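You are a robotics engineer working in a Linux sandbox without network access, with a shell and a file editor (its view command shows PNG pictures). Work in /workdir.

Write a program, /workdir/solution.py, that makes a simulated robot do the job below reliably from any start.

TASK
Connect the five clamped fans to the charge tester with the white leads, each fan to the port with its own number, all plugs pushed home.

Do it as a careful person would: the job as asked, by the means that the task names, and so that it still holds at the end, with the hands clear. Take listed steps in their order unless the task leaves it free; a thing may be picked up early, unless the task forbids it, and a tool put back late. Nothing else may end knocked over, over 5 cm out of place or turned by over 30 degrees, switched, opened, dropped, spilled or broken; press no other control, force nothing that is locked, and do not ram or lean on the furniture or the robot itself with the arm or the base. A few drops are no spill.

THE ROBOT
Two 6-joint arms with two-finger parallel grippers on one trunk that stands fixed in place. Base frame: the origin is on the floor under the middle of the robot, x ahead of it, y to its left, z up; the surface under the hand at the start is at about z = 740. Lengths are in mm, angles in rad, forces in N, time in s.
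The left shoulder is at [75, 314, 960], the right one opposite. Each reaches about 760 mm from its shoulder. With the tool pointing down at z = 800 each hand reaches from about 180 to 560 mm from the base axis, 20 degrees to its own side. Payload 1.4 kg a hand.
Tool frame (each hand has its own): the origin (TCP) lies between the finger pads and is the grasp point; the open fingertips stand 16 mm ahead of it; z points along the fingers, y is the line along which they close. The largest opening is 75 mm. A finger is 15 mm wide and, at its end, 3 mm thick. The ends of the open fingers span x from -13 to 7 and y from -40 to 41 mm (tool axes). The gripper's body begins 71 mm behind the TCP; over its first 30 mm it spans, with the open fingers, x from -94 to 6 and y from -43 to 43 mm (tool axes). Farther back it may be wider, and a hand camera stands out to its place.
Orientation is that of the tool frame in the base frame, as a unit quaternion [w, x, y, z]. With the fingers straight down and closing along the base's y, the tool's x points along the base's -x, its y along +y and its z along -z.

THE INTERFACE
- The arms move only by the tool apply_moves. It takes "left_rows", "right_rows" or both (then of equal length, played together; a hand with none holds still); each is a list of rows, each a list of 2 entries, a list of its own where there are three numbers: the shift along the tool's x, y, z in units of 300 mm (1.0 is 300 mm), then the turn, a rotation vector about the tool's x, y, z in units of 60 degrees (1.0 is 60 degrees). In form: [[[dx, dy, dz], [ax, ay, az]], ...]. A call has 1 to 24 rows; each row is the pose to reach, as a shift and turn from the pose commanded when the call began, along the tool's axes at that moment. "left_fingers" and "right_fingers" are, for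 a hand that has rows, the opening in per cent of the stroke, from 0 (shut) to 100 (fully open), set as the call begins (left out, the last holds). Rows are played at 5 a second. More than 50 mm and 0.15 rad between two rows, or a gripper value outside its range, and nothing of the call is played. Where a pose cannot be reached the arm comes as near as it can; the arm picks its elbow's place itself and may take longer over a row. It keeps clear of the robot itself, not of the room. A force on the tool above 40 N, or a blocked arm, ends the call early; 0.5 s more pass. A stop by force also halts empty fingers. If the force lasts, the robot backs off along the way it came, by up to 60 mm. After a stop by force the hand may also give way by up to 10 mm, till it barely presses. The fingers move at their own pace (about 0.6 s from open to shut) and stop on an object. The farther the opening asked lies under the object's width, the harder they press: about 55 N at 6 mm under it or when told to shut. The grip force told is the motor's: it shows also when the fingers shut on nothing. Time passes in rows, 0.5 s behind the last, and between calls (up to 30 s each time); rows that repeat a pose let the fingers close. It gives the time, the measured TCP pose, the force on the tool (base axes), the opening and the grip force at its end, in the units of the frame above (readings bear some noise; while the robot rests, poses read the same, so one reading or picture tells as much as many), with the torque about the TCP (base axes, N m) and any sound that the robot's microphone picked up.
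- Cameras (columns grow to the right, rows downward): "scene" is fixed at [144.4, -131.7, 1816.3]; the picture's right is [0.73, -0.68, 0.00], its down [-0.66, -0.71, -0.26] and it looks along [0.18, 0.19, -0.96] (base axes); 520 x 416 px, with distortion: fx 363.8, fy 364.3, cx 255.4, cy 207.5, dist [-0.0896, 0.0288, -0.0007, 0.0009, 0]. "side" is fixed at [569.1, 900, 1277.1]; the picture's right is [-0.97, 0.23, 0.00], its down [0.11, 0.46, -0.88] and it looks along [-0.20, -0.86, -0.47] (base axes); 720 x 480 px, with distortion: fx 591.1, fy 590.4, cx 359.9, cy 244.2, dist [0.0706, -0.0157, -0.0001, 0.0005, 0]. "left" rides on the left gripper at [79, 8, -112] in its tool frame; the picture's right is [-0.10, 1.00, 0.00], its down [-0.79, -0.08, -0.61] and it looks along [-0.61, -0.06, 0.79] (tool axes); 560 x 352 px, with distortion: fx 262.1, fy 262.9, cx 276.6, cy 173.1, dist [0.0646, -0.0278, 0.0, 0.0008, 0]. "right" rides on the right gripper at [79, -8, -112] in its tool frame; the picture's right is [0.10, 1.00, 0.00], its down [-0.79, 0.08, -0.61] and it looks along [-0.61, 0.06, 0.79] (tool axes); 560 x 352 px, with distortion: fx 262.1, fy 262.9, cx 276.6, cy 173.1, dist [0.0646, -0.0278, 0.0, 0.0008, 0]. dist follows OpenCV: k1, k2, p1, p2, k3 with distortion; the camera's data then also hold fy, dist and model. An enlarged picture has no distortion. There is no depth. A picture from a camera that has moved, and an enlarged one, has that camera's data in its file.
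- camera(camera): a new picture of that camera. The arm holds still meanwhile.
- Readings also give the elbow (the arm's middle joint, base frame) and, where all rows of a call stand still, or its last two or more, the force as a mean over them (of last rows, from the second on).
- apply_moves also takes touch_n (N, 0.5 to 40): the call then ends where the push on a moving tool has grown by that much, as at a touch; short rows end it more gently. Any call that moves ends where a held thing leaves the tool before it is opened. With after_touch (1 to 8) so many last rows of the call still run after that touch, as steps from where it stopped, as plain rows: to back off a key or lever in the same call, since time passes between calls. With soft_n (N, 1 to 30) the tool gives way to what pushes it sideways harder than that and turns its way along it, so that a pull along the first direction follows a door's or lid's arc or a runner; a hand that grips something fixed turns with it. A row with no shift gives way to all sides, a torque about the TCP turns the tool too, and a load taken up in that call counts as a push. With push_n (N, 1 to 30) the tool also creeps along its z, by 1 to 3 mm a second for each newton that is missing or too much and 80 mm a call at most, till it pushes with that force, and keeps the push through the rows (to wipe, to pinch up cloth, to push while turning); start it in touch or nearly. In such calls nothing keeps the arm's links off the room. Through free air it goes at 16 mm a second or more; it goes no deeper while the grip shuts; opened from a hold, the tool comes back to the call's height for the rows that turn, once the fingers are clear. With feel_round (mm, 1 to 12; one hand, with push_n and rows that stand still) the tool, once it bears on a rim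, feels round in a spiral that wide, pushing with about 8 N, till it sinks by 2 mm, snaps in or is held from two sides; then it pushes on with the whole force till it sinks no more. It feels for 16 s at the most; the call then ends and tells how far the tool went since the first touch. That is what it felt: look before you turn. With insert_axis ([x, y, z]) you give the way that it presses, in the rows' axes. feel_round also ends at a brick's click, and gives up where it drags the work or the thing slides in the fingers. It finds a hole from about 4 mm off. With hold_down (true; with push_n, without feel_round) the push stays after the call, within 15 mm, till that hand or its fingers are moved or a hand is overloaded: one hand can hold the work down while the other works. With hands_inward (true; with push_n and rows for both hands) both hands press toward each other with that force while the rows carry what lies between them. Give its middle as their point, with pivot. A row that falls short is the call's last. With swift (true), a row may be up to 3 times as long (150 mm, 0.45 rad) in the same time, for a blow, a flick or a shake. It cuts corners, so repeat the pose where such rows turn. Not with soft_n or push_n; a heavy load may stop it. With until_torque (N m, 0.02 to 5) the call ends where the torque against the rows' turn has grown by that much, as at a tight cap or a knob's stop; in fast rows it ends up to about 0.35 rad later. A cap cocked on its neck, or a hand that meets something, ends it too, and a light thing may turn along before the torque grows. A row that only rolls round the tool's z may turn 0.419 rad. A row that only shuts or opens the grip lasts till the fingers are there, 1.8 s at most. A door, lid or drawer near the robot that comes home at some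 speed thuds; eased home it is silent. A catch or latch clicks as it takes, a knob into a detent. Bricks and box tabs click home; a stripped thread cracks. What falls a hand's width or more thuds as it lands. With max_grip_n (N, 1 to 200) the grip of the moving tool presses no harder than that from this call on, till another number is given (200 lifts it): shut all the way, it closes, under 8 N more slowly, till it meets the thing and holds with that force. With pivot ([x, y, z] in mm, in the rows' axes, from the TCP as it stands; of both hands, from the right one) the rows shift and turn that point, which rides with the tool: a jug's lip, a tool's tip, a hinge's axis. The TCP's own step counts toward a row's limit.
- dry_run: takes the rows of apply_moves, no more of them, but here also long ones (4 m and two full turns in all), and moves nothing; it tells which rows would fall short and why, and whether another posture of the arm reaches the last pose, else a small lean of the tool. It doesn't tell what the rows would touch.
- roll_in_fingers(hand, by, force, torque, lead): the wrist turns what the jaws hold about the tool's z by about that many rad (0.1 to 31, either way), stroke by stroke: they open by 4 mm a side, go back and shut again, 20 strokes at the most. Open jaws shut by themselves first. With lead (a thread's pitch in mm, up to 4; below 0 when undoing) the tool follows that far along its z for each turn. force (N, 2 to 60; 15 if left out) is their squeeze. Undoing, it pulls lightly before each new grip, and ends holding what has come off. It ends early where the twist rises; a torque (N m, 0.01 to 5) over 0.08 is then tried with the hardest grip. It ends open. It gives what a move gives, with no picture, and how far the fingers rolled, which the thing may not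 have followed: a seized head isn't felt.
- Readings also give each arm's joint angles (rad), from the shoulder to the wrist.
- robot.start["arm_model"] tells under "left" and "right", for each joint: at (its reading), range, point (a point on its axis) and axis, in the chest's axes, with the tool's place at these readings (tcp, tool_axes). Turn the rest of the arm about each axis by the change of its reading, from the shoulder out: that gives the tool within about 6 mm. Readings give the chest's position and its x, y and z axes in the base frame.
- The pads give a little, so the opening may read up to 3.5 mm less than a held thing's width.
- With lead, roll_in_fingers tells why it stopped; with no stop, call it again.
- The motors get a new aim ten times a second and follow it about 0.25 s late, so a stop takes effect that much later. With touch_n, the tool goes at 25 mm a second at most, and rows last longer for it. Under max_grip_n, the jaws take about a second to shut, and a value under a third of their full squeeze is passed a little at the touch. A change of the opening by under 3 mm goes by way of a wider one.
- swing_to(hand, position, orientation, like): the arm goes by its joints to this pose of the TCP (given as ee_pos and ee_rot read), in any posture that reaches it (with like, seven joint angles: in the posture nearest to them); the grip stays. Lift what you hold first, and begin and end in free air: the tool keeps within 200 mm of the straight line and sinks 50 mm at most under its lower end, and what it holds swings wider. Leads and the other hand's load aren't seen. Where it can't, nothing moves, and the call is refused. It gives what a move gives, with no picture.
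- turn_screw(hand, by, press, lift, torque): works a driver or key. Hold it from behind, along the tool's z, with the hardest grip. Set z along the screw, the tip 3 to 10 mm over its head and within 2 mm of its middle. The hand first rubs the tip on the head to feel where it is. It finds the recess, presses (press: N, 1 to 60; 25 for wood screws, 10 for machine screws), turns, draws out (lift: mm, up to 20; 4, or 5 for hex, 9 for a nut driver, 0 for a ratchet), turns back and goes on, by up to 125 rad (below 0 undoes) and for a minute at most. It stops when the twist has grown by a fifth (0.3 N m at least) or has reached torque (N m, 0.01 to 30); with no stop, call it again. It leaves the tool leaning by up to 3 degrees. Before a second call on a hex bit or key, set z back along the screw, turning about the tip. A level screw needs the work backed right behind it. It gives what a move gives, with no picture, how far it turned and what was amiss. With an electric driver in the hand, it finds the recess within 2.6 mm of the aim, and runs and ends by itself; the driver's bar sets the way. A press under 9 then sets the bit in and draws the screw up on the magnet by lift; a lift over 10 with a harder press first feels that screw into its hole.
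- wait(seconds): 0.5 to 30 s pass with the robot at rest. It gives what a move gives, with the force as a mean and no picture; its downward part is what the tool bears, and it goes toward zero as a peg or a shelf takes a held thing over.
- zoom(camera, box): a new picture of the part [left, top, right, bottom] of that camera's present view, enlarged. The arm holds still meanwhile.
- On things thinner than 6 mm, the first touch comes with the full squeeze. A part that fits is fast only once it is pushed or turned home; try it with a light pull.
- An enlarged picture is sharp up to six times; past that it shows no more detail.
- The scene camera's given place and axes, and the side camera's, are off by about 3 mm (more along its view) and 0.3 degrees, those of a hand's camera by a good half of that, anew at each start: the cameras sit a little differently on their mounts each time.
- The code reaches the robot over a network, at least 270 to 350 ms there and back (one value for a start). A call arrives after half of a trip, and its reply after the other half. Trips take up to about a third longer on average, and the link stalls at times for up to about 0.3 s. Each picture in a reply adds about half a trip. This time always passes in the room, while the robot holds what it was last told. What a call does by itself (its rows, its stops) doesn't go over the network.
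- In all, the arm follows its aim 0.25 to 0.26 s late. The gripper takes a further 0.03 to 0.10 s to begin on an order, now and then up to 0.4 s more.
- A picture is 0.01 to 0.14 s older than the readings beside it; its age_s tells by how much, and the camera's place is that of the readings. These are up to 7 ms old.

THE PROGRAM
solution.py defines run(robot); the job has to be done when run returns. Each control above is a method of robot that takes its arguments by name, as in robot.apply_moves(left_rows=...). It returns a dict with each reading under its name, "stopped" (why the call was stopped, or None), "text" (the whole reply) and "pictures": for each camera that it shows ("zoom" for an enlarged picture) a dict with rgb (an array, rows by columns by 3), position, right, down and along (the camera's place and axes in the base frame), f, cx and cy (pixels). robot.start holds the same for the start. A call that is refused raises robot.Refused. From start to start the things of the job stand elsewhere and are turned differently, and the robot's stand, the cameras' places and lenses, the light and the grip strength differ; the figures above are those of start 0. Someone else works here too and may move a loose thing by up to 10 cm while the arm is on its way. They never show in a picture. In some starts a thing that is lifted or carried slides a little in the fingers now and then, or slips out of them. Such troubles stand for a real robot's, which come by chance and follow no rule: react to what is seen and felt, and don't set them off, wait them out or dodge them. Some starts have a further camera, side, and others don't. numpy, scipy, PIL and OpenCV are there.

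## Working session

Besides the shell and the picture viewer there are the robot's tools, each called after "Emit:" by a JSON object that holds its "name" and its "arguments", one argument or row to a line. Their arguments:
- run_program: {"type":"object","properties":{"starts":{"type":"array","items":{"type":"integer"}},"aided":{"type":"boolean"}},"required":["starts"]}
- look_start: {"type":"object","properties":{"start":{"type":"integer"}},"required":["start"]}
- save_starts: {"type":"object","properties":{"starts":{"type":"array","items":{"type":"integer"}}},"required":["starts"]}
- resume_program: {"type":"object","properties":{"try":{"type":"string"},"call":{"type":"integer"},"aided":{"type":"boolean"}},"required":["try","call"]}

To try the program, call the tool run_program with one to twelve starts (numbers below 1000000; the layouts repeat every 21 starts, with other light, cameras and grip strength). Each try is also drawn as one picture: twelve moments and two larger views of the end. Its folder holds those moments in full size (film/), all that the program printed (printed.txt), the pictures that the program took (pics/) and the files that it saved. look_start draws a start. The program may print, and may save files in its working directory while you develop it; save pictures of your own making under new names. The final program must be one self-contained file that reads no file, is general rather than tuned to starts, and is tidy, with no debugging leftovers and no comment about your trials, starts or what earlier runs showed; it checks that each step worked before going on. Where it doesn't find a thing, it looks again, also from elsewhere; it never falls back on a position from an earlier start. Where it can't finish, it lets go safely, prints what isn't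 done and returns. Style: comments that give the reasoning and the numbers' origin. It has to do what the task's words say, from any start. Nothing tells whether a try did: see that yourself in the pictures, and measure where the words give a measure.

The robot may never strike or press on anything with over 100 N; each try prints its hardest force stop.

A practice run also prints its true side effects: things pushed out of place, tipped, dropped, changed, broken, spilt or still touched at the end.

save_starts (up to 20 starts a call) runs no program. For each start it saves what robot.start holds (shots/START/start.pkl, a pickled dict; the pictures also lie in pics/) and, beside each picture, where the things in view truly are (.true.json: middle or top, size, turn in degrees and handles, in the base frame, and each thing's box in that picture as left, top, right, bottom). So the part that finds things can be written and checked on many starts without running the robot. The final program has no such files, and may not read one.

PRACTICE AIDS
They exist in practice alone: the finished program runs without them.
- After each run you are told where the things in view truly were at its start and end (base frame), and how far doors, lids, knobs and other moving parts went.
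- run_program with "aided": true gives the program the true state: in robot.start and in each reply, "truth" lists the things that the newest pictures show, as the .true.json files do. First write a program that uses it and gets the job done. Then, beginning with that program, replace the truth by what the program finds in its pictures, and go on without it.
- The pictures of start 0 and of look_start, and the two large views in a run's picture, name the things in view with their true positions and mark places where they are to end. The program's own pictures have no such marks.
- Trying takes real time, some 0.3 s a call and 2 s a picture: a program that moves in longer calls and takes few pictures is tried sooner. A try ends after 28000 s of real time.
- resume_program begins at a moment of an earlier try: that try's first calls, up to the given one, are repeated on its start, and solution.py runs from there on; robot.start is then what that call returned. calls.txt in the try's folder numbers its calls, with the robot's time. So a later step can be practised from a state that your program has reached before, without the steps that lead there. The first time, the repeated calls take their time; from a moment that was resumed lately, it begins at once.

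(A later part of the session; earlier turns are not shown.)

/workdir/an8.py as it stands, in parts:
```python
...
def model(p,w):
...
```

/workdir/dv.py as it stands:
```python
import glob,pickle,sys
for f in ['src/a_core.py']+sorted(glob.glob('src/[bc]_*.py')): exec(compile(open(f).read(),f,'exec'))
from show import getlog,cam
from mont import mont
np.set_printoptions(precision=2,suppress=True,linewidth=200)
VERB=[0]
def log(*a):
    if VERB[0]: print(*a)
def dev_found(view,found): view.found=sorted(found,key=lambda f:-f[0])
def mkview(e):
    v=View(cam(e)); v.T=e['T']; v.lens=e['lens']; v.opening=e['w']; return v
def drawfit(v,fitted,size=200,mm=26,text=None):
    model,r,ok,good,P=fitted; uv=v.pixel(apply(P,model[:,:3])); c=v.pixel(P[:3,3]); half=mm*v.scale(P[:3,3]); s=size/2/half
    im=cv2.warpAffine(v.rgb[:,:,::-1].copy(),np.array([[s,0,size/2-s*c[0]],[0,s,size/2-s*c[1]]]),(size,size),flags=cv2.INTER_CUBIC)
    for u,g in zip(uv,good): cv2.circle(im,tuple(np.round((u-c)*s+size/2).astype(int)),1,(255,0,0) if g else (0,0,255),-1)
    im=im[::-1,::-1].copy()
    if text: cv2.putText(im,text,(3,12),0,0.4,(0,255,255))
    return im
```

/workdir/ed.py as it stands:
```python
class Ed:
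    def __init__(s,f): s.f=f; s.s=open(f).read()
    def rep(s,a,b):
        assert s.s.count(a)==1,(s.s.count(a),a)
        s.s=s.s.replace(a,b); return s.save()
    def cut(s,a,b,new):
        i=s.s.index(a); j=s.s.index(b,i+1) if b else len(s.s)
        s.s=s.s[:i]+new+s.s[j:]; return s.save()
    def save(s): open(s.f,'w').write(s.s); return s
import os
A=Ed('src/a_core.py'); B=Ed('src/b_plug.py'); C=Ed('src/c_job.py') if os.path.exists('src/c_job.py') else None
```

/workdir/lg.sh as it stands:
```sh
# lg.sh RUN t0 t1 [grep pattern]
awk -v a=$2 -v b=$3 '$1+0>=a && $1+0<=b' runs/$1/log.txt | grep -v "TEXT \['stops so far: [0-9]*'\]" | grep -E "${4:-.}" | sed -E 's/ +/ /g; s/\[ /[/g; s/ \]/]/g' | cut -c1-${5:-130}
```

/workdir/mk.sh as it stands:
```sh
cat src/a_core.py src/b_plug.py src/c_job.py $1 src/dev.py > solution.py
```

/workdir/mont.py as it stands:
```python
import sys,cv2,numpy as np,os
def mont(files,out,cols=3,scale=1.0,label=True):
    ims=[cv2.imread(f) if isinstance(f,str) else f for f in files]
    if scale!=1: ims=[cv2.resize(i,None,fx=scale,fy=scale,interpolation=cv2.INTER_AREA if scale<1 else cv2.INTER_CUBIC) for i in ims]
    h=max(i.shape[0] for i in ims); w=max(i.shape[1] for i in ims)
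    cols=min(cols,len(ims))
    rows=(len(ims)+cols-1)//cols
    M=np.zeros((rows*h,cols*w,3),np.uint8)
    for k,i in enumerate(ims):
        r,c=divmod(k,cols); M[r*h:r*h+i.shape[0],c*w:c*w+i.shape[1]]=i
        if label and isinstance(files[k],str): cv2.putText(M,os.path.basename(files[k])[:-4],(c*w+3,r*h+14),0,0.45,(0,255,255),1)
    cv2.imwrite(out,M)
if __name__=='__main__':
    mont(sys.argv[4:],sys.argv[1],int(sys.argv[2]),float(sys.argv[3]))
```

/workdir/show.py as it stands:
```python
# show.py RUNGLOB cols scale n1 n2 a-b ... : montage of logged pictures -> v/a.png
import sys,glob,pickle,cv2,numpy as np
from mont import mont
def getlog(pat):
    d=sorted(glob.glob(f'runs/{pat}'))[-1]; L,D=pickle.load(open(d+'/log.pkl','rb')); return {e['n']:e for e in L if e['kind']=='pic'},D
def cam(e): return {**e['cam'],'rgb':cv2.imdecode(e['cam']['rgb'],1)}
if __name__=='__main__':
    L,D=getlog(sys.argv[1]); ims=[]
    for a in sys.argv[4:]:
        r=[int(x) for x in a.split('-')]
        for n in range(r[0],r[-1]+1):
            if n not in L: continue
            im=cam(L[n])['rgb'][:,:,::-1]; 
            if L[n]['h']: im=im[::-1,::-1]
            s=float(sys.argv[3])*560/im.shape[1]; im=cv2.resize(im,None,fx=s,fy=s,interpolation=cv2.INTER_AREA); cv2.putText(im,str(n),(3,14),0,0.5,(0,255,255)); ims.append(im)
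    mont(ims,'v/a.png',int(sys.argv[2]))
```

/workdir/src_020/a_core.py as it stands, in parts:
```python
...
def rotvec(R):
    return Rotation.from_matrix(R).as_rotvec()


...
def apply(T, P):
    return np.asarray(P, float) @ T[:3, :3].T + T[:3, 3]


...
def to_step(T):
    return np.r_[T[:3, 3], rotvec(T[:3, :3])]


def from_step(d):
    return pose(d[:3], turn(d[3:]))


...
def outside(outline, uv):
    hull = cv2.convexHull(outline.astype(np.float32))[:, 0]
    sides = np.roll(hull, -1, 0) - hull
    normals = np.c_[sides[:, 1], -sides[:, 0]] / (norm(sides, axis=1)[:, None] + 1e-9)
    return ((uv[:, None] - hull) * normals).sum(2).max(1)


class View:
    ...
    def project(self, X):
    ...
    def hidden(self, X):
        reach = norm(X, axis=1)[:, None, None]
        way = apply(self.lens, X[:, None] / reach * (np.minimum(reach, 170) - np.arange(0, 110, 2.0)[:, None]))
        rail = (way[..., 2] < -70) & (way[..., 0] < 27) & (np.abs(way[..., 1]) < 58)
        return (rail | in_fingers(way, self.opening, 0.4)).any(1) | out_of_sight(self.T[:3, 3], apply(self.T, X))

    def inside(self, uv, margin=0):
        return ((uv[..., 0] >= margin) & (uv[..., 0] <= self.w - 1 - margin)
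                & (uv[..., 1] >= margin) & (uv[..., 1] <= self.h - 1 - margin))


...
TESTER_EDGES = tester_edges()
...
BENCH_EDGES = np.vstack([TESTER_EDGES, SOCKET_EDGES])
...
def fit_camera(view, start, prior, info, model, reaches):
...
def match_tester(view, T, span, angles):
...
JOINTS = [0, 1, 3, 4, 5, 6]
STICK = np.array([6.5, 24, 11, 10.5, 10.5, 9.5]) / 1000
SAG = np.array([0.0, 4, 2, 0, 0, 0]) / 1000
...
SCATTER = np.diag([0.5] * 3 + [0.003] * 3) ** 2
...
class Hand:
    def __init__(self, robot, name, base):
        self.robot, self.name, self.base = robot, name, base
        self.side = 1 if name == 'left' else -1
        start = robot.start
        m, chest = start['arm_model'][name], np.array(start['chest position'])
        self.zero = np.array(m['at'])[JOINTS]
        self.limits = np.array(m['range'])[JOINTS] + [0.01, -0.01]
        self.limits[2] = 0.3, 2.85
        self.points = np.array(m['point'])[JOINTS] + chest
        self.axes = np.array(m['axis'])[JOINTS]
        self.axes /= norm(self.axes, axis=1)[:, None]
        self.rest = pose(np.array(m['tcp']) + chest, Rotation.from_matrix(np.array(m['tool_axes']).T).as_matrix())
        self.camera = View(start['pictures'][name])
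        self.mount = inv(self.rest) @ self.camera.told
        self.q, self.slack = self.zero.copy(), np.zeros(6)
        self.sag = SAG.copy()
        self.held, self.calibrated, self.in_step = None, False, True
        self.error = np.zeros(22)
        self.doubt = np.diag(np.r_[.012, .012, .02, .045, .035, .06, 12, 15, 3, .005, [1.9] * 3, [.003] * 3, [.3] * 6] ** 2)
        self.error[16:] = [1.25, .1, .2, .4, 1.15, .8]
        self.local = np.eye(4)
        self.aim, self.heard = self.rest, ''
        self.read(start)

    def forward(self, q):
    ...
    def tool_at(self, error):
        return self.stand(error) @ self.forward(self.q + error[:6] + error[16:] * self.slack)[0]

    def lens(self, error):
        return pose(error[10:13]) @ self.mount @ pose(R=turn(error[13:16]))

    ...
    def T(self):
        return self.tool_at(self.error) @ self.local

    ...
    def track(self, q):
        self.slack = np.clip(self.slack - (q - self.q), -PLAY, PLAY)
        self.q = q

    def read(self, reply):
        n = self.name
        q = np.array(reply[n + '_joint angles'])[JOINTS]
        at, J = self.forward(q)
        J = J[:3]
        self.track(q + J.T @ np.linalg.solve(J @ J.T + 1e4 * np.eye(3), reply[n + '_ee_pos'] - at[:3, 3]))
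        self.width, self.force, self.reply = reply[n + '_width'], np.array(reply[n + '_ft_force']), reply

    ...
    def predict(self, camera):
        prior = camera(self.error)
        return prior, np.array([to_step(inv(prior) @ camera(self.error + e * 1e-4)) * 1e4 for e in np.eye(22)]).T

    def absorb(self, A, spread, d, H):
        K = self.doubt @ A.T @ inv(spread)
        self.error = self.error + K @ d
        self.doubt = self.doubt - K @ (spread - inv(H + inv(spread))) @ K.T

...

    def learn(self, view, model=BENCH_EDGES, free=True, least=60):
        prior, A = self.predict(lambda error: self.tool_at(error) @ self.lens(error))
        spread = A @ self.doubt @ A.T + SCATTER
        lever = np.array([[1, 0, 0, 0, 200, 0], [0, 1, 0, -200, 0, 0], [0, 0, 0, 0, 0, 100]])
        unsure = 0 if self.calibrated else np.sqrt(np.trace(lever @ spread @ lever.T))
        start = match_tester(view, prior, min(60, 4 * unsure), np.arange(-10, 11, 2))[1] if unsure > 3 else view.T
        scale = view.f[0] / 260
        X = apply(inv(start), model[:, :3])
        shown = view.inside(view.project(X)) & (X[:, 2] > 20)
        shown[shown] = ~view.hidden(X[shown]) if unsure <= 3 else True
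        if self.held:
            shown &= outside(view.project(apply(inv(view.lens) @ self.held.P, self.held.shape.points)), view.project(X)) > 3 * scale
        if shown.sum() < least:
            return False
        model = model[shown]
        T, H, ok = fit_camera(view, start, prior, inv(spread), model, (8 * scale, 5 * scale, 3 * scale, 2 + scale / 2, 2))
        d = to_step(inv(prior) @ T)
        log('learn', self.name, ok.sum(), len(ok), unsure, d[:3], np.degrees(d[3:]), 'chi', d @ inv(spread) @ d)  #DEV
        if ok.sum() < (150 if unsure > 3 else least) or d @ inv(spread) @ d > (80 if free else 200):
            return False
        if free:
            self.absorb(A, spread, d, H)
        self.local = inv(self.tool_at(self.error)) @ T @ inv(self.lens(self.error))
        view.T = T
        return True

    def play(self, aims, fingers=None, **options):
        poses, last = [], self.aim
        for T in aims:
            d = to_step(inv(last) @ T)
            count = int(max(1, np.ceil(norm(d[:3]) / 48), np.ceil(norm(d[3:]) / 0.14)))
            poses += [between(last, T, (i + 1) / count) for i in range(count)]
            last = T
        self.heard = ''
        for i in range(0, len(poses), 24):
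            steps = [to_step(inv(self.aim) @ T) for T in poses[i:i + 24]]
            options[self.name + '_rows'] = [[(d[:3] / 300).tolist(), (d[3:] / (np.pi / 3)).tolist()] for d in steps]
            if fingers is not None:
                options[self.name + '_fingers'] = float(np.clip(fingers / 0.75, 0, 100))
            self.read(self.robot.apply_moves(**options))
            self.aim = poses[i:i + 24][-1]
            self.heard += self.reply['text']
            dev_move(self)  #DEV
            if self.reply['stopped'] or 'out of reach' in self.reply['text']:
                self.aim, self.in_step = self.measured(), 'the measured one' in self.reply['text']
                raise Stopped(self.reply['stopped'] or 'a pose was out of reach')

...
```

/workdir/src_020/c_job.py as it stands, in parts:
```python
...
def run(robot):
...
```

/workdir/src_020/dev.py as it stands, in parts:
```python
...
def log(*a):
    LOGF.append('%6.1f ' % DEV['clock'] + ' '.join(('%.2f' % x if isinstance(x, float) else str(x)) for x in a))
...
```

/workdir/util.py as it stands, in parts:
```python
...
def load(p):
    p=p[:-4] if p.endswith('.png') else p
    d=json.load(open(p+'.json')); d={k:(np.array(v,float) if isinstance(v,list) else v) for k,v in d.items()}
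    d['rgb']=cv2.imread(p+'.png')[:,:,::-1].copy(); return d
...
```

View /workdir/v/lay.png

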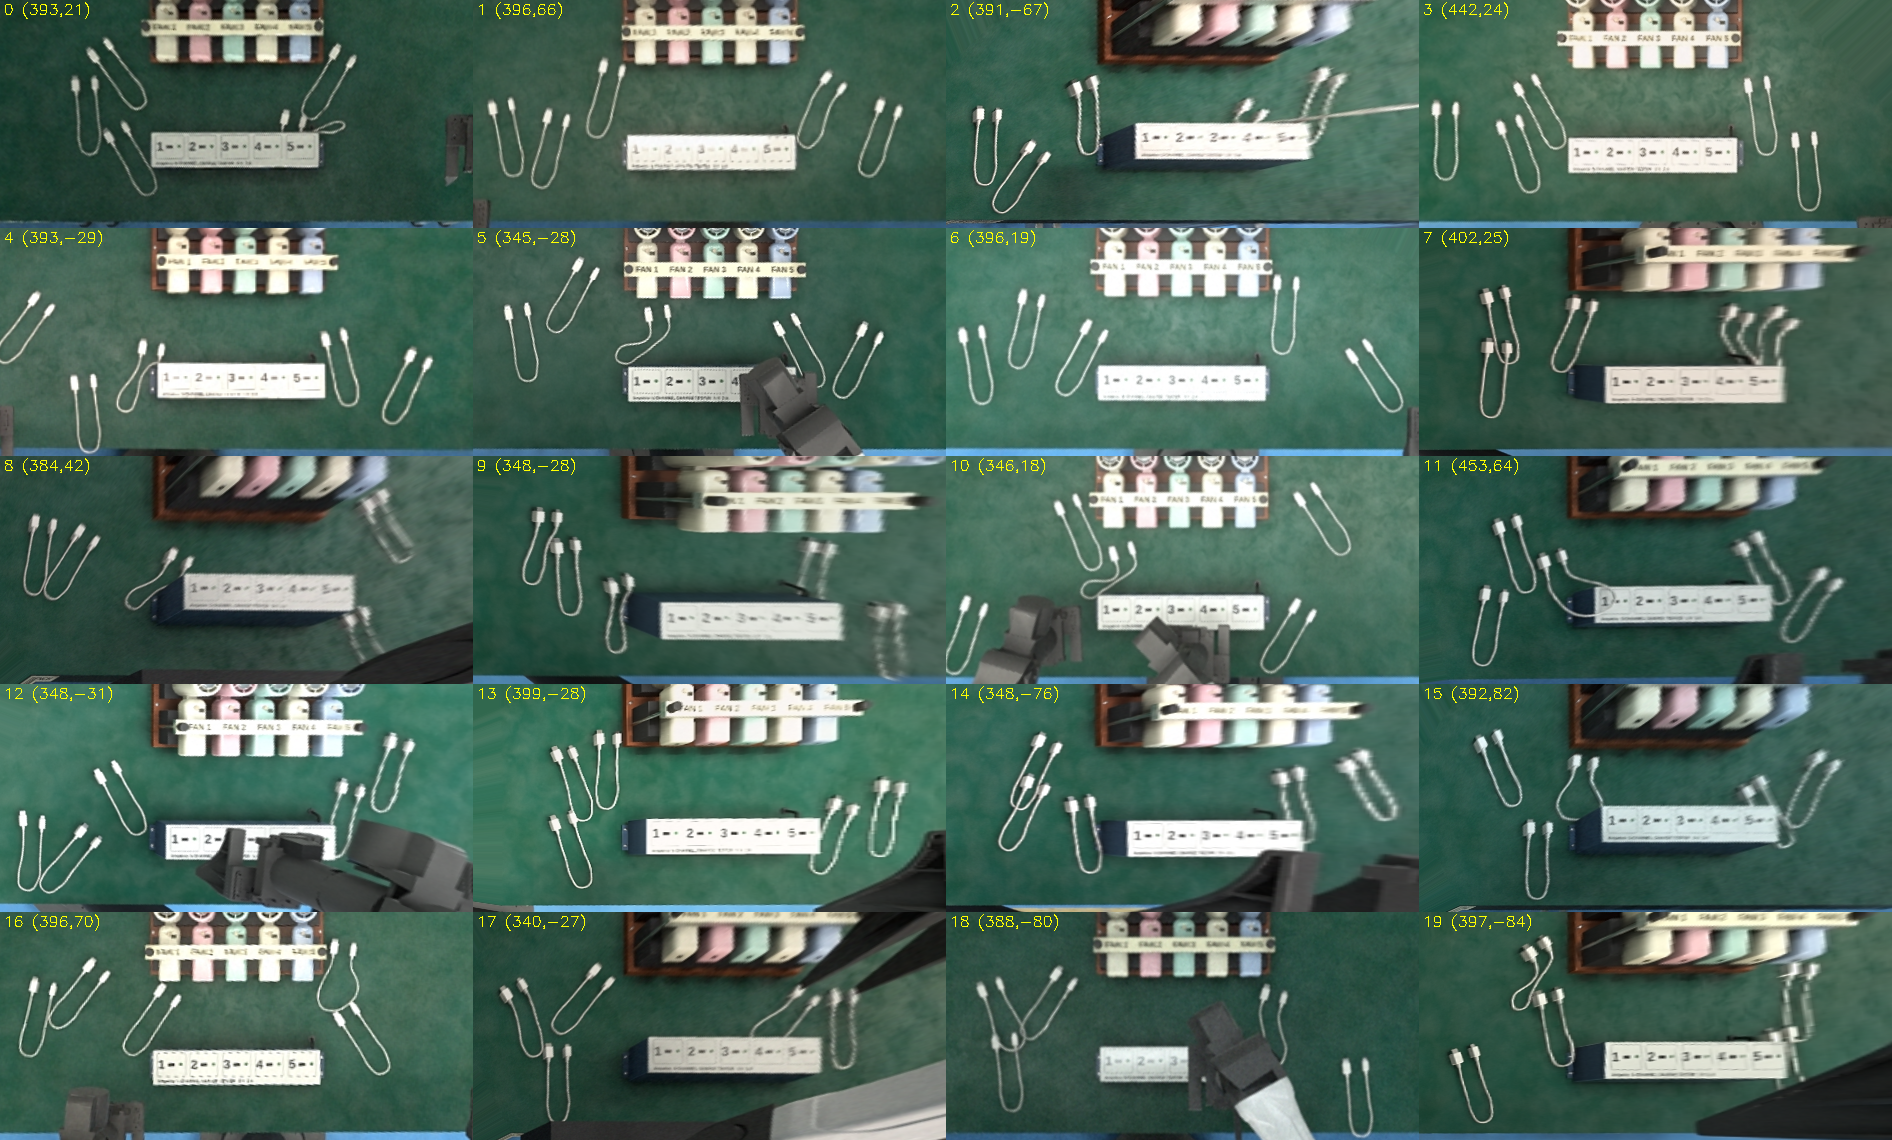

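View /workdir/v/b.png

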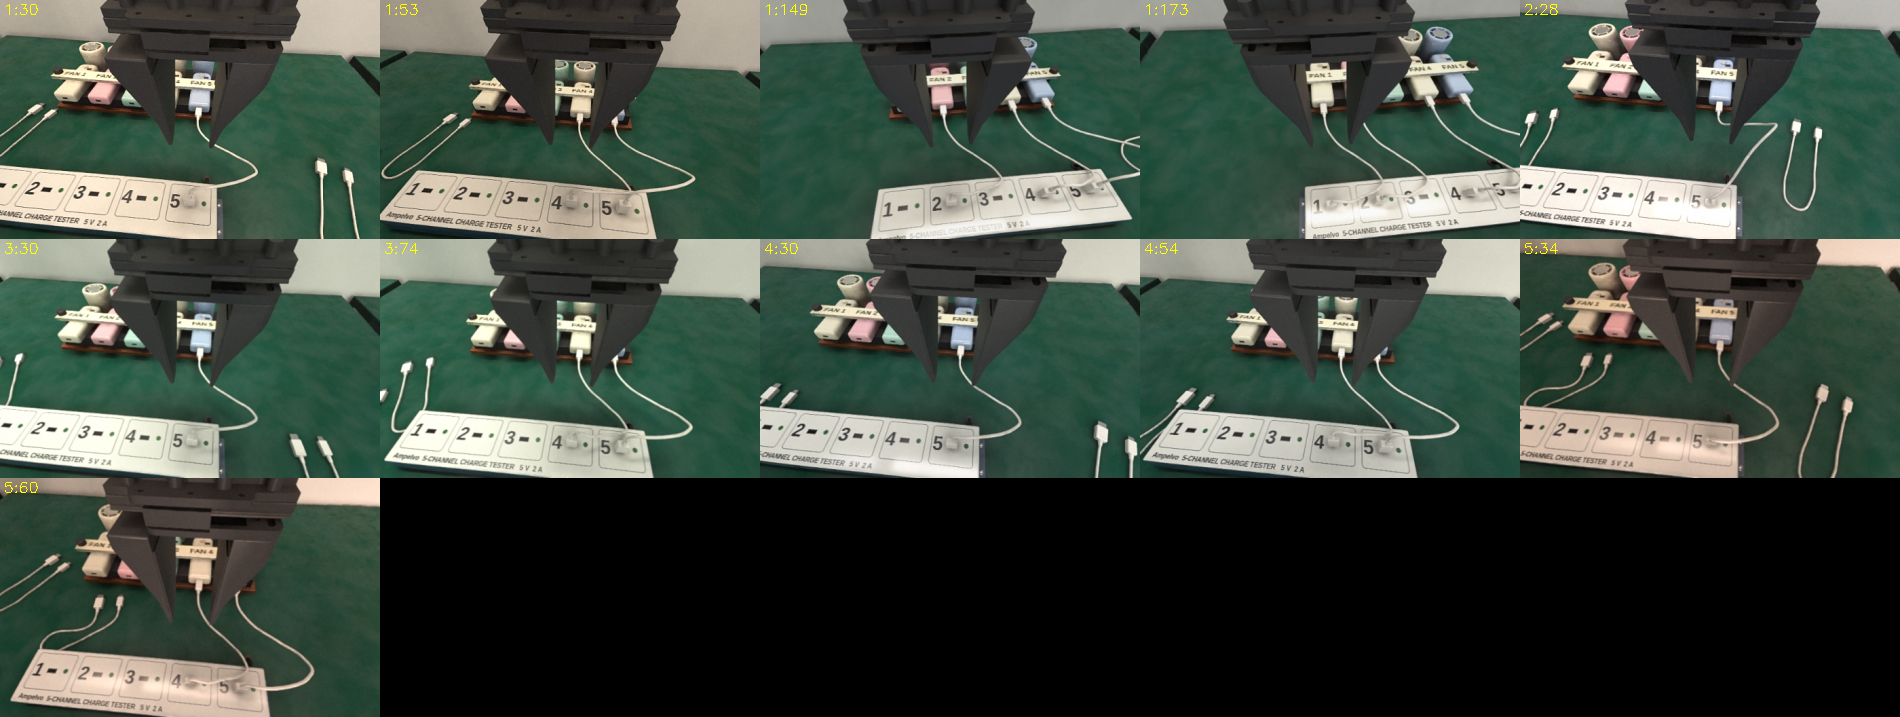

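```bash
cd /workdir; ls runs/019_start3 | head; cat runs/019_*/log.txt | grep TROUBLE | sed -E 's/^ *[0-9.]+ TROUBLE //; s/[0-9.]+/N/g' | cut -c1-80 | sort | uniq -c | sort -rn; grep -H 'left the fingers' runs/019_*/log.txt | sed 's/runs.019_//; s/log.txt://' | cut -c1-40 | tr '\n' ';'; echo; cat runs/019_*/log.txt | grep TEXT | sed -E 's/^ *[0-9.]+ TEXT //; s/[0-9.]+/N/g' | cut -c1-200 | sort | uniq -c | sort -rn | head -20; cat ps.py
```

```text
calls.txt
film
film.png
log.pkl
log.txt
pics
printed.txt
solution.py
     60 the plug has left the fingers
     21 the small plug is not where it was seen
     20 the wide plug is not where it was seen
     11 there is no place to put the plug down
      7 the plug does not sit squarely in the fingers
      6 the small plug does not go into fan N
      4 the fingers do not get down beside the wide plug
      3 the fingers stopped at N mm, which is not a wide plug
      3 the fingers cannot get at the wide plug
      3 stopped in row N (left hand): the arm was blocked; the commanded pose is now the
      2 the fingers cannot get at the small plug
      2 a pose was out of reach
      1 the small plug is no longer under the hand
      1 stopped in row N (right hand): the force on the tool passed its limit at N N (th
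      1 stopped in row N (right hand): the arm was blocked; the commanded pose is now th
      1 stopped in row N (left hand): the held thing left the tool; the commanded pose i
start0/ 722.8 TROUBLE the plug has left ;start0/ 739.9 TROUBLE the plug has left ;start0/ 775.5 TROUBLE the plug has left ;start0/ 811.7 TROUBLE the plug has left ;start0/ 848.3 TROUBLE the plug has left ;start0/ 865.1 TROUBLE the plug has left ;start0/ 900.6 TROUBLE the plug has left ;start0/ 936.1 TROUBLE the plug has left ;start0/ 971.7 TROUBLE the plug has left ;start1/ 604.5 TROUBLE the plug has left ;start1/ 633.9 TROUBLE the plug has left ;start1/ 650.6 TROUBLE the plug has left ;start1/ 679.3 TROUBLE the plug has left ;start1/ 708.8 TROUBLE the plug has left ;start1/ 738.1 TROUBLE the plug has left ;start1/ 754.7 TROUBLE the plug has left ;start1/ 784.0 TROUBLE the plug has left ;start1/ 812.9 TROUBLE the plug has left ;start1/ 842.2 TROUBLE the plug has left ;start2/ 434.5 TROUBLE the plug has left ;start2/ 723.7 TROUBLE the plug has left ;start2/ 797.1 TROUBLE the plug has left ;start3/ 796.1 TROUBLE the plug has left ;start3/ 827.8 TROUBLE the plug has left ;start3/ 845.3 TROUBLE the plug has left ;start3/ 876.6 TROUBLE the plug has left ;start3/ 907.6 TROUBLE the plug has left ;start3/ 938.7 TROUBLE the plug has left ;start3/ 955.6 TROUBLE the plug has left ;start3/ 986.3 TROUBLE the plug has left ;start3/1017.4 TROUBLE the plug has left ;start3/1048.5 TROUBLE the plug has left ;start4/1125.1 TROUBLE the plug has left ;start4/1142.2 TROUBLE the plug has left ;start5/ 851.4 TROUBLE the plug has left ;start5/1211.7 TROUBLE the plug has left ;start6/ 698.9 TROUBLE the plug has left ;start6/ 729.8 TROUBLE the plug has left ;start6/ 799.7 TROUBLE the plug has left ;start6/ 830.7 TROUBLE the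 plug has left ;start7/ 767.0 TROUBLE the plug has left ;start7/ 836.2 TROUBLE the plug has left ;start8/1311.1 TROUBLE the plug has left ;start8/1328.2 TROUBLE the plug has left ;start8/1358.8 TROUBLE the plug has left ;start8/1389.1 TROUBLE the plug has left ;start8/1419.9 TROUBLE the plug has left ;start8/1436.6 TROUBLE the plug has left ;start8/1466.6 TROUBLE the plug has left ;start8/1497.0 TROUBLE the plug has left ;start9/1224.0 TROUBLE the plug has left ;start9/1257.7 TROUBLE the plug has left ;start9/1273.6 TROUBLE the plug has left ;start9/1306.3 TROUBLE the plug has left ;start9/1339.8 TROUBLE the plug has left ;start9/1372.7 TROUBLE the plug has left ;start9/1388.8 TROUBLE the plug has left ;start9/1421.3 TROUBLE the plug has left ;start9/1454.2 TROUBLE the plug has left ;start9/1487.6 TROUBLE the plug has left ;
     97 ['heard: snap']
     33 ['heard: pop']
      3 ['stopped in row N (left hand): the arm was blocked; the commanded pose is now the measured one']
      2 ['left hand out of reach, approached as far as the arm can: row N (row N: the arm is stretched; short by N mm and N rad)']
      1 ['stopped in row N (right hand): the force on the tool passed its limit at N N (the readings are from after the stop); the commanded pose is now the measured one']
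      1 ['stopped in row N (right hand): the arm was blocked; the commanded pose is now the measured one']
      1 ['stopped in row N (left hand): the held thing left the tool; the commanded pose is now the measured one']
      1 ['left hand out of reach, approached as far as the arm can: row N (row N: joint N at its end (N is at the shoulder); short by N mm and N rad)']
      1 ["right hand out of reach, approached as far as the arm can: row N (row N: the arm can't take that pose from this posture; short by N mm and N rad)"]
import glob,re,sys,numpy as np,cv2
rows=[]
for d in sorted(glob.glob('runs/'+sys.argv[1]+'*')):
    if d.endswith('019_start10'): continue
    cur=None
    for l in open(d+'/log.txt'):
        if '===' in l: kind='P' if 'port' in l else 'F'; n=l.split()[-1]
        v=lambda:np.array(re.search(r'\[(.*?)\]',l).group(1).split(),float)
        if 'lined up' in l:
            if cur is None or cur['p']: cur=dict(s=d.split('start')[1],kind=kind,n=n,t=l.split()[0],p=[],snap=False,k=0); rows.append(cur)
            cur['l']=v(); cur['k']+=1
        if ' push ' in l and cur: cur['p'].append((int(l.split()[2]),v()))
        if 'snap' in l and cur: cur['snap']=True
for k in 'FP':
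    R=[r for r in rows if r['kind']==k and r['p']]; ok=[r for r in R if r['snap']]
    print(k,len(ok),'/',len(R),'line-ups',np.mean([r['k'] for r in R]).round(1),'snap at',dict(zip(*map(np.ndarray.tolist,np.unique([r['p'][-1][0] for r in ok],return_counts=True)))))
    print(' ok lined',np.mean([r['l'] for r in ok],0).round(1),np.std([r['l'] for r in ok],0).round(1))
    for i in range(3):
        X=np.array([r['p'][i][1] for r in ok if len(r['p'])>i+1])
        if len(X): print(' ok push',i,X.mean(0).round(1),X.std(0).round(1),X.min(0),X.max(0))
    for r in R:
        if not r['snap']: print('  FAIL',r['s'],r['n'],r['t'],r['l'],r['p'][0][1],[float(p[1][0]) for p in r['p']])
```

```bash
cd /workdir
cat > tc.py <<'E'
# offline calibration replay
from dv import *
import time
class R: pass
def replay(run,name,rng=None,verb=0):
    L,D=getlog(run); r=R(); r.start=pickle.load(open('shots/%s/start.pkl'%run.split('start')[1],'rb'))
    pics=[e for e in L.values() if e['h']==name][:5]
    if len(pics)<5: return
    h=Hand(r,name,D['B']); out=[]; t=time.time()
    if rng is not None:
        h.error[:10]=D[name][1][:10]+rng.normal(size=10)*np.sqrt(np.diag(h.doubt))[:10]*1.1
    for e in pics:
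        v=View(cam(e)); h.track(e['q']); v.lens=h.lens(h.error); v.T=h.T@v.lens; v.opening=e['w']
        LAST.clear(); ok=h.learn(v)
        out.append('%s%.2f/%.0f'%('' if ok else 'X',LAST[-1][2]/LAST[-1][3] if LAST else 0,norm(v.T[:3,3]-e['T'][:3,3])))
    return out,time.time()-t
LAST=[]
import dv
dv.log=lambda *a: LAST.append(a)
if __name__=='__main__':
    for s in range(12):
        for name in ('right','left'):
            r=replay('019_start%d'%s,name,np.random.default_rng(s*7+len(name)+100*int(sys.argv[1])) if len(sys.argv)>1 else None)
            if r and (len(sys.argv)==1 or any(o[0]=='X' or int(o.split('/')[1])>8 for o in r[0])): print(s,name[0],*r[0],'%.1fs'%r[1])
E
python3 tc.py; grep -h ' learn ' runs/019_*/log.txt | awk '{r=$4/$5; b=int(r*10); h[b]++} END{for(i=0;i<=10;i++) printf "%d:%d ", i, h[i]; print ""}'
```

```text
0 r 0.80/0 0.95/0 0.91/0 0.97/0 0.92/0 0.2s
0 l 0.79/0 0.82/0 0.91/0 0.76/0 0.90/0 0.2s
1 r 0.81/0 0.96/0 0.93/0 0.98/0 0.90/0 0.2s
1 l 0.80/0 0.94/0 0.93/0 0.76/0 0.88/0 0.2s
2 r 0.78/0 0.97/0 0.76/0 0.99/0 0.89/0 0.2s
2 l 0.73/0 0.90/0 0.85/0 0.87/0 0.87/0 0.1s
3 r 0.80/0 0.21/1 0.90/1 0.98/0 0.91/0 0.2s
3 l 0.77/0 0.81/0 0.88/0 0.76/0 0.87/0 0.2s
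4 r 0.89/0 0.94/0 0.91/0 0.97/0 0.91/0 0.2s
4 l 0.78/0 0.93/0 0.91/0 0.71/0 0.89/0 0.2s
5 r 0.80/0 0.96/0 0.93/0 0.98/0 0.90/0 0.2s
5 l 0.79/0 0.84/0 0.87/0 0.76/0 0.87/0 0.2s
6 r 0.80/0 0.97/0 0.91/0 0.99/0 0.89/0 0.2s
6 l 0.79/0 0.95/0 0.92/0 0.75/0 0.86/0 0.2s
7 r 0.87/0 0.98/0 0.93/0 0.99/0 0.94/0 0.2s
7 l 0.70/0 0.93/0 0.89/0 0.76/0 0.80/0 0.2s
8 r 0.75/0 0.94/0 0.66/3 0.99/0 0.91/0 0.2s
8 l 0.61/0 0.91/0 0.89/0 0.82/0 0.74/0 0.2s
9 r 0.88/0 0.96/0 0.87/0 0.98/0 0.93/0 0.2s
9 l 0.77/0 0.92/0 0.88/0 0.75/0 0.84/0 0.2s
10 r 0.46/0 0.73/1 0.67/1 0.49/1 0.54/1 0.2s
11 r 0.86/0 0.95/0 0.87/0 0.98/0 0.82/0 0.1s
11 l 0.78/0 0.95/0 0.90/0 0.72/0 0.85/0 0.2s
0:11 1:10 2:14 3:15 4:47 5:11 6:25 7:61 8:292 9:430 10:147 
```

```bash
cd /workdir; python3 - <<'E'
from ed import *
A.cut("    def learn(self, view, model=BENCH_EDGES","    def play(self",'''    def visible(self, view, model):
        X = apply(inv(view.T), model[:, :3])
        shown = view.inside(view.project(X)) & (X[:, 2] > 20)
        shown[shown] = ~view.hidden(X[shown])
        if self.held:
            held = view.project(apply(inv(view.lens) @ self.held.P, self.held.shape.points))
            shown &= outside(held, view.project(X)) > view.f[0] / 87
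        return model[shown]

    def learn(self, view, model=BENCH_EDGES, free=True, least=60):
        prior, A = self.predict(lambda error: self.tool_at(error) @ self.lens(error))
        spread = A @ self.doubt @ A.T + SCATTER
        lever = np.array([[1, 0, 0, 0, 200, 0], [0, 1, 0, -200, 0, 0], [0, 0, 0, 0, 0, 100]])
        unsure = 0 if self.calibrated else np.sqrt(np.trace(lever @ spread @ lever.T))
        believed, scale, fits = view.T, view.f[0] / 260, []
        for draw in [np.zeros(6), *np.random.default_rng(0).multivariate_normal(np.zeros(6), 2 * spread, 14)]:
            view.T = believed @ from_step(draw)
            if unsure > 3:
                view.T = match_tester(view, view.T, min(75, 5 * unsure), np.arange(-14, 15, 2))[1]
            shown = self.visible(view, model)
            if len(shown) < least:
                continue
            T, H, ok = fit_camera(view, view.T, prior, inv(spread), shown, (8 * scale, 5 * scale, 3 * scale, 2 + scale / 2, 2))
            d = to_step(inv(prior) @ T)
            log('learn', self.name, ok.sum(), len(ok), unsure, d[:3], np.degrees(d[3:]), 'chi', d @ inv(spread) @ d) if not draw.any() else 0  #DEV
            if ok.sum() >= least and ok.mean() > 0.55 and d @ inv(spread) @ d < (80 if free else 200):
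                fits.append((ok.sum(), T, H))
                log('learn+', self.name, ok.sum(), len(ok), unsure, d[:3], np.degrees(d[3:]), 'chi', d @ inv(spread) @ d) if draw.any() and ok.sum() >= max(f[0] for f in fits) else 0  #DEV
                if ok.mean() > (0.7 if self.calibrated else 0.85):
                    break
        view.T = believed
        if not fits:
            return False
        _, view.T, H = max(fits, key=lambda fit: fit[0])
        if free:
            self.absorb(A, spread, to_step(inv(prior) @ view.T), H)
        self.local = inv(self.tool_at(self.error)) @ view.T @ inv(self.lens(self.error))
        return True

''')
A.rep('''        self.held, self.calibrated, self.in_step = None, False, True
        self.error = np.zeros(22)
        self.doubt = np.diag(np.r_[.012, .012, .02, .045, .035, .06, 12, 15, 3, .005, [1.9] * 3, [.003] * 3, [.3] * 6] ** 2)
        self.error[16:] = [1.25, .1, .2, .4, 1.15, .8]
        self.local = np.eye(4)
        self.aim, self.heard = self.rest, ''
        self.read(start)
''','''        self.aim, self.in_step, self.held, self.heard = self.rest, True, None, ''
        self.forget()
        self.read(start)

    def forget(self):
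        self.error = np.r_[np.zeros(16), 1.25, .1, .2, .4, 1.15, .8]
        self.doubt = np.diag(np.r_[.012, .012, .02, .045, .035, .06, 12, 15, 3, .005, [1.9] * 3, [.003] * 3, [.3] * 6] ** 2)
        self.local, self.calibrated = np.eye(4), False
''')
A.rep("STICK = np.array([6.5, 24, 11, 10.5, 10.5, 9.5]) / 1000","STICK = np.array([6.5, 24, 13, 12, 10.5, 9.5]) / 1000")
E
python3 tc.py | awk '$1==3||$1==8||$1==10||$1==7'; for k in 1 2 3 4; do echo seed $k; python3 tc.py $k; done
```

```text
3 r 0.95/0 X0.19/1 0.90/0 0.98/0 0.90/0 0.4s
3 l 0.92/0 0.82/0 0.88/0 0.74/0 0.87/0 0.5s
7 r 0.96/0 0.98/0 0.93/0 0.98/0 0.94/0 0.2s
7 l 0.85/0 0.93/0 0.89/0 0.76/0 0.80/0 0.8s
8 r 0.96/0 0.94/0 0.90/0 1.00/0 0.92/0 0.2s
8 l 0.74/0 0.91/0 0.89/0 0.83/0 0.74/0 2.0s
10 r 0.95/15 0.96/14 0.93/13 0.99/13 0.74/14 0.7s
seed 1
3 r 0.93/1 X0.22/3 0.90/1 0.98/0 0.90/0 0.3s
10 r 0.95/14 0.97/14 0.94/13 0.99/13 0.75/14 1.5s
seed 2
3 r 0.94/0 X0.30/3 0.92/1 0.97/0 0.90/0 0.4s
7 r 0.62/13 0.66/8 0.86/7 0.63/9 0.70/9 2.2s
10 r 0.97/15 0.96/14 0.93/13 0.99/13 0.75/14 0.4s
seed 3
3 r 0.70/21 X0.34/19 0.90/5 0.99/1 0.89/1 1.8s
6 l 0.56/15 0.59/14 0.59/12 X0.45/13 0.59/13 2.3s
10 r 0.96/15 0.96/14 0.92/13 0.98/13 0.75/15 1.3s
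seed 4
3 r 0.94/1 X0.21/1 0.89/0 0.98/0 0.90/0 0.4s
10 r 0.96/14 0.96/14 0.93/12 0.99/13 0.75/14 0.4s
```

```bash
cd /workdir; python3 show.py 019_start3 3 0.9 1-3; sh lg.sh 019_start3 0 25 . 170
```

```text
 2.8 go l [300. 430. 980.] err [0.6 -0.2 0.5] [-0.1 -0.1 -0.1] F [1.2 1.6 0.4] w 75.00 
 5.5 go r [300. -430. 980.] err [0.6 -0.3 1.9] [-0.1 -0.1 0.] F [1.8 -0.8 1.3] w 75.00 
 5.5 bench 0.93 [-442.5 -24. -775.5]
 5.5 === fan_end 5
 10.7 go r [-10. -90. 130.] err [-2. 1.2 1.] [0.4 0. 0.1] F [-3.5 -3.1 -1.5] w 75.00 
 10.7 PIC 1
 10.7 learn right 449 561 24.99 [-5.4 5. -3.2] [2.2 0.7 -2.5] chi 1.74
 14.7 go r [10. -10. 90.] err [10.9 8.4 1.] [2.7 -3.6 -0.1] F [-0.6 -1.4 0.2] w 75.00 miss 3
 14.7 PIC 2
 14.7 learn right 75 381 2.60 [0.4 -0.7 -1.3] [-0.1 0.1 -0.3] chi 2.84
 18.7 go r [-20. -170. 80.] err [2.6 -0.4 0.5] [-0.2 -0.5 -0.] F [2.8 1. -0.4] w 75.00 
 18.7 PIC 3
 18.7 learn right 186 208 2.48 [1.1 -1.7 -0.2] [0. 0.5 0.5] chi 9.49
 23.2 go r [-10. -60. 80.] err [-1.6 -1. -0.4] [-0.2 0.3 0.1] F [-1.5 -2.2 -0.5] w 75.00 
 23.2 PIC 4
 23.2 learn right 406 412 1.84 [0.2 -0.3 -0.8] [0.3 -0.1 -0.1] chi 2.83
```

View /workdir/v/a.png

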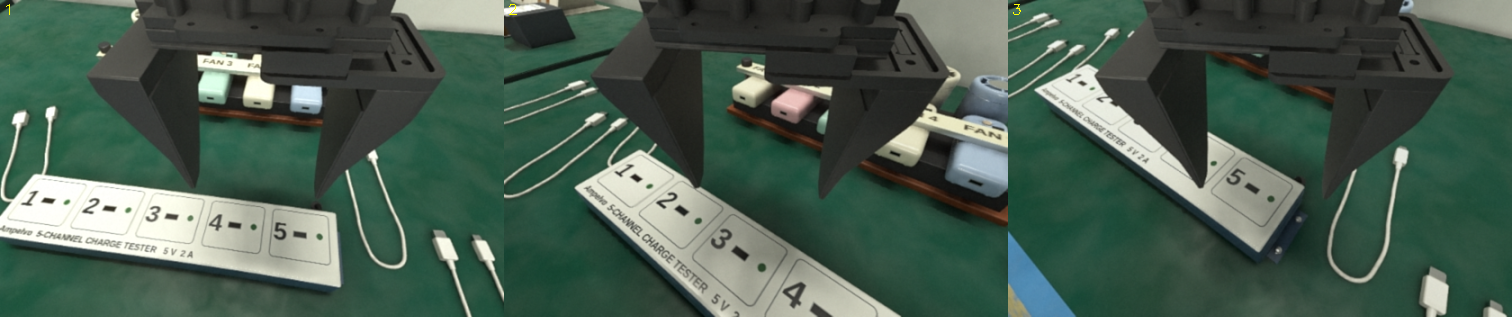

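```bash
cd /workdir; cat > t5.py <<'E'
from dv import *
class R: pass
L,D=getlog('019_start3'); r=R(); r.start=pickle.load(open('shots/3/start.pkl','rb')); h=Hand(r,'right',D['B']); h.error=D['right'][1]
print(h.limits.T, h.error[:6])
for n in (1,2,3):
    e=L[n]; v=View(cam(e)); h.track(e['q']); print(e['q'], to_step(inv(h.forward(e['q'])[0]@h.mount)@v.told), h.T[:3,3], e['cam'].get('age_s'))
    v.lens=h.lens(h.error); v.T=h.T@v.lens; v.opening=75
    T,H,ok=fit_camera(v,match_tester(v,v.T,40,np.arange(-10,11,2))[1],v.T,np.diag([.01]*3+[100]*3),h.visible(v,BENCH_EDGES),(12,8,5,3,2,2))
    print(ok.mean(), (T@inv(v.lens))[:3,3]-h.T[:3,3], np.degrees(rotvec(T[:3,:3]@v.T[:3,:3].T)))
E
python3 t5.py; sed -n 4,9p runs/019_start3/calls.txt | cut -c1-200
cat runs/019_*/log.txt | grep ' go ' | python3 -c "
import sys,re,numpy as np
E=[];M=[]
for l in sys.stdin:
    a=[np.array(x.split(),float) for x in re.findall(r'\[(.*?)\]',l)]
    (M if 'miss' in l else E).append(np.linalg.norm(a[1]))
print(len(E),np.percentile(E,[50,90,95,99]),len(M),np.percentile(M,[50,90,95,99]))"
```

```text
[[-2.57 -1.53  0.3  -1.53  0.04 -2.05]
 [ 3.01  2.05  2.85  1.53  3.1   2.05]] [ 0.    0.   -0.    0.05 -0.   -0.04]
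[0.52 0.89 0.84 1.41 1.57 0.51] [ 0.  0.  0.  0. -0. -0.] [-13.94 -93.2  132.36] 0.117
0.9343283582089552 [ 1.11  0.81 -0.55] [ 0.13 -0.07 -0.08]
[0.67 1.25 0.3  1.39 1.59 0.19] [ 0.  0.  0.  0. -0. -0.] [21.26 -0.96 89.85] 0.122
0.9720670391061452 [-6.26 -6.14 -4.2 ] [-0.1  -0.11  0.1 ]
[ 0.41  0.69  1.4   1.01  1.57 -0.06] [-0.  0.  0.  0.  0. -0.] [ -20.12 -169.2    76.38] 0.121
0.9121951219512195 [-1.15  0.87 -0.12] [0.39 0.12 0.01]
4 10.7 s apply_moves
5 11.3 s camera
6 14.7 s apply_moves
7 15.2 s camera
8 18.7 s apply_moves
9 19.0 s cameraTraceback (most recent call last):
  File "<string>", line 6, in <module>
    (M if 'miss' in l else E).append(np.linalg.norm(a[1]))
                                                    ~^^^
IndexError: list index out of range
```

```bash
cd /workdir; cat > solution.py <<'E'
def run(robot):
    s=robot.start
    for k in ('right_ee_pos','right_joint angles','chest position','right_elbow'): print(k,s[k])
    for i in range(2):
        s=robot.camera(camera='right'); print(s['right_ee_pos'],s['right_joint angles'],s['pictures']['right']['position'])
E
cat >> t5.py <<'E'
np.set_printoptions(precision=3); print(L[2]['q'], h.forward(L[2]['q'])[0][:3,3], L[2]['cam']['position'], h.error)
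E
python3 t5.py | tail -2
```

```text
0.9121951219512195 [-1.15  0.87 -0.12] [0.39 0.12 0.01]
[0.673 1.247 0.297 1.389 1.587 0.185] [463.878  29.117 866.319] [379.3 -26.2 959.8] [ 0.     0.001 -0.001  0.048 -0.005 -0.042  7.998  3.256 -1.375  0.     0.917 -0.635 -1.848 -0.002 -0.    -0.     1.33   0.412 -0.083  0.602  0.87   0.738]
```

Emit:
{"name": "resume_program", "arguments": {
  "try": "019_start3",
  "call": 6
}}

```text
start 3: the program crashed; ended at 15 s after 1 calls; force stops 0; side effects: none; picture: runs/021_start3/film.png
truly, at the start (base frame, mm): charging lead middle [446.0, 478.0, 742.0]; wide plug middle [536.0, 497.0, 744.0], turned -91.0 degrees; small plug middle [535.0, 455.0, 744.0], turned -91.0 degrees; charging lead middle [416.0, 307.0, 742.0]; wide plug middle [495.0, 355.0, 744.0], turned -72.0 degrees; small plug middle [508.0, 315.0, 744.0], turned -72.0 degrees; charging lead middle [509.0, 256.0, 742.0]; wide plug middle [579.0, 317.0, 744.0], turned -62.0 degrees; small plug middle [599.0, 280.0, 744.0], turned -62.0 degrees; charging lead middle [499.0, -217.0, 742.0]; wide plug middle [585.0, -183.0, 744.0], turned -81.0 degrees; small plug middle [592.0, -224.0, 744.0], turned -81.0 degrees; charging lead middle [377.0, -314.0, 742.0]; wide plug middle [466.0, -286.0, 744.0], turned -85.0 degrees; small plug middle [469.0, -328.0, 744.0], turned -85.0 degrees
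truly, at the end (base frame, mm): charging lead middle [446.0, 478.0, 742.0]; wide plug middle [536.0, 497.0, 744.0], turned -91.0 degrees; small plug middle [535.0, 455.0, 744.0], turned -91.0 degrees; charging lead middle [416.0, 307.0, 742.0]; wide plug middle [495.0, 355.0, 744.0], turned -72.0 degrees; small plug middle [508.0, 315.0, 744.0], turned -72.0 degrees; charging lead middle [509.0, 256.0, 742.0]; wide plug middle [579.0, 317.0, 744.0], turned -62.0 degrees; small plug middle [599.0, 280.0, 744.0], turned -62.0 degrees; charging lead middle [499.0, -217.0, 742.0]; wide plug middle [585.0, -183.0, 744.0], turned -81.0 degrees; small plug middle [592.0, -224.0, 744.0], turned -81.0 degrees; charging lead middle [377.0, -314.0, 742.0]; wide plug middle [466.0, -286.0, 744.0], turned -85.0 degrees; small plug middle [469.0, -328.0, 744.0], turned -85.0 degrees
right_ee_pos [463.4, 28.8, 865.9]
right_joint angles [0.674, 1.23, 0.0, 0.333, 1.372, 1.588, 0.187]
chest position [0.1, -0.0, 960.1]
right_elbow [269.9, -132.1, 1047.8]
Traceback (most recent call last):
  File "solution.py", line 5, in run
    s=robot.camera(camera='right'); print(s['right_ee_pos'],s['right_joint angles'],s['pictures']['right']['position'])
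                                          ~^^^^^^^^^^^^^^^^
KeyError: 'right_ee_pos'
```

```bash
cd /workdir; sh mk.sh; cat > t6.py <<'E'
from dv import *
class R: pass
np.set_printoptions(precision=2)
rows=[]
for s in (3,11,0,1):
  L,D=getlog('019_start%d'%s); r=R(); r.start=pickle.load(open('shots/%d/start.pkl'%s,'rb'))
  for name in ('right','left'):
    h=Hand(r,name,D['B']); h.error=D[name][1]
    P=[e for e in L.values() if e['h']==name and e['cam']['f']<300 and not e['load']]
    for e in sorted(P,key=lambda e:e['q'][2])[:3]:
        v=View(cam(e)); h.track(e['q']); h.slack*=0
        v.lens=h.lens(h.error); v.T=h.T@v.lens; v.opening=e['w']; m=h.visible(v,TESTER_EDGES)
        if len(m)<100: continue
        T,H,ok=fit_camera(v,match_tester(v,v.T,30,np.arange(-4,5,2))[1],v.T,np.diag([.01]*3+[100]*3),m,(12,8,5,3,2,2))
        print(s,name[0],e['n'],e['q'],'%.2f'%ok.mean(), (T@inv(v.lens))[:3,3]-h.T[:3,3], np.degrees(rotvec(T[:3,:3]@v.T[:3,:3].T)),e['cam'].get('age_s'))
E
python3 t6.py
```

```text
3 r 2 [0.67 1.25 0.3  1.39 1.59 0.19] 0.95 [-5.74 -7.19 -3.38] [-0.1   0.   -0.22] 0.122
11 r 2 [0.71 1.28 0.28 1.33 1.58 0.21] 0.92 [ 0.62 -0.68 -0.4 ] [-0.03  0.17 -0.13] 0.031
11 r 1 [0.58 1.05 0.53 1.5  1.57 0.58] 0.90 [ 0.5  -1.16  0.21] [-0.07  0.   -0.16] 0.017
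1 r 2 [0.79 1.22 0.36 1.48 1.63 0.4 ] 0.97 [ 0.18 -0.96 -0.54] [-0.04 -0.   -0.13] 0.036
1 r 40 [0.73 1.15 0.5  1.3  1.74 0.75] 0.97 [-4.13 -0.36 -0.28] [-0.19 -1.68  0.02] 0.037
```

```bash
cd /workdir; cat > t7.py <<'E'
from dv import *
np.set_printoptions(precision=1)
for s in range(12):
  L,D=getlog('019_start%d'%s)
  print(s,*[(name[0],D[name][1][:6]*1000, -(D['B'][:3,3]+D[name][1][6:9])) for name in ('right','left') if name in D])
E
python3 t7.py | sed 's/array//g; s/  */ /g; s/,//g'; sh lg.sh 019_start3 25 330 ' learn ' | awk '{print $1,$4"/"$5,$NF}' | tr '\n' ';'
```

```text
0 ('r' ([-0.4 -1.1 8.8 -5.  14.7 17.9]) ([395.6 19.6 774.3])) ('l' ([ -9.6 2.3 0.7 -11.  -16.7 43.6]) ([397.7 18.  774. ]))
1 ('r' ([ -7.9 -1.3 4.2 -21.7 -3.7 -59.1]) ([401.2 66.5 774.4])) ('l' ([ 2.1 -1.6 8.6 22.4 11.1 -37.4]) ([387.5 72.1 773.8]))
2 ('r' ([-2.9 -8.5 22.8 31.4 16.2 -1.5]) ([382.5 -84.6 773.6])) ('l' ([-4.  8.3 -5.2 9.7 27.8 -8.4]) ([396.5 -77.4 774.5]))
3 ('r' ([ 0.1 0.8 -1.3 48.3 -4.9 -42.5]) ([434.5 20.7 776.9])) ('l' ([ 1.  4.9 -2.6 36.6 13.  -17.7]) ([437.8 20.7 775.4]))
4 ('r' ([ -4.6 0.3 -2.  -48.2 -1.4 47.3]) ([408.6 -28.1 773.9])) ('l' ([ -3.5 5.5 -1.9 -53.2 -3.7 -15.2]) ([408.6 -30.  773.2]))
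5 ('r' ([ 2.1 -3.6 7.7 13.6 22.9 -17.4]) ([340.8 -32.9 775. ])) ('l' ([ 6.7 0.3 2.1 -10.5 26.5 -91.1]) ([348.  -25.7 773.8]))
6 ('r' ([ -8.  -1.1 5.9 26.  -21.9 -11.8]) ([387.7 20.2 775.3])) ('l' ([ -4.7 -3.2 12.9 -2.5 -6.2 -49.1]) ([393.  21.6 773.4]))
7 ('r' ([-2.8 3.6 1.8 15.  -3.4 30. ]) ([392.3 21.5 774.7])) ('l' ([-0.  0.1 -0.3 31.8 22.8 26.3]) ([389.3 22.1 775.6]))
8 ('r' ([ -5.1 6.8 -7.8 -48.  -16.8 -29.5]) ([408.3 20.8 773.8])) ('l' ([ -4.2 2.2 8.7 -44.7 -40.9 20.8]) ([402.3 13.9 771.2]))
9 ('r' ([ -5.6 -5.5 5.9 -20.8 -8.5 40. ]) ([349.7 -28.5 774.6])) ('l' ([ -4.8 5.5 -4.2 -49.  10.4 41.2]) ([360.2 -31.9 773.2]))
10 ('r' ([-6.5 1.6 -8.3 3.5 44.5 3.9]) ([355.1 22.8 778.6]))
11 ('r' ([ -3.5 -2.1 -10.3 -38.4 10.9 -26.5]) ([459.3 66.3 777.3])) ('l' ([ -4.3 -0.9 5.7 5.8 -10.7 1.7]) ([442.6 69.  773.9]))
26.9 259/289 1.17;31.6 208/219 3.27;36.4 128/136 25.66;80.9 138/138 5.63;90.4 58/69 2.87;112.4 255/261 10.98;116.7 186/191 61.69;175.7 196/211 4.00;179.0 61/89 2.81;182.1 61/87 7.82;203.4 386/427 3.60;207.0 212/232 9.04;219.0 101/127 12.01;274.3 136/136 3.61;283.4 76/92 5.76;305.7 235/242 8.82;311.4 143/149 23.47;329.7 236/244 4.59;
```

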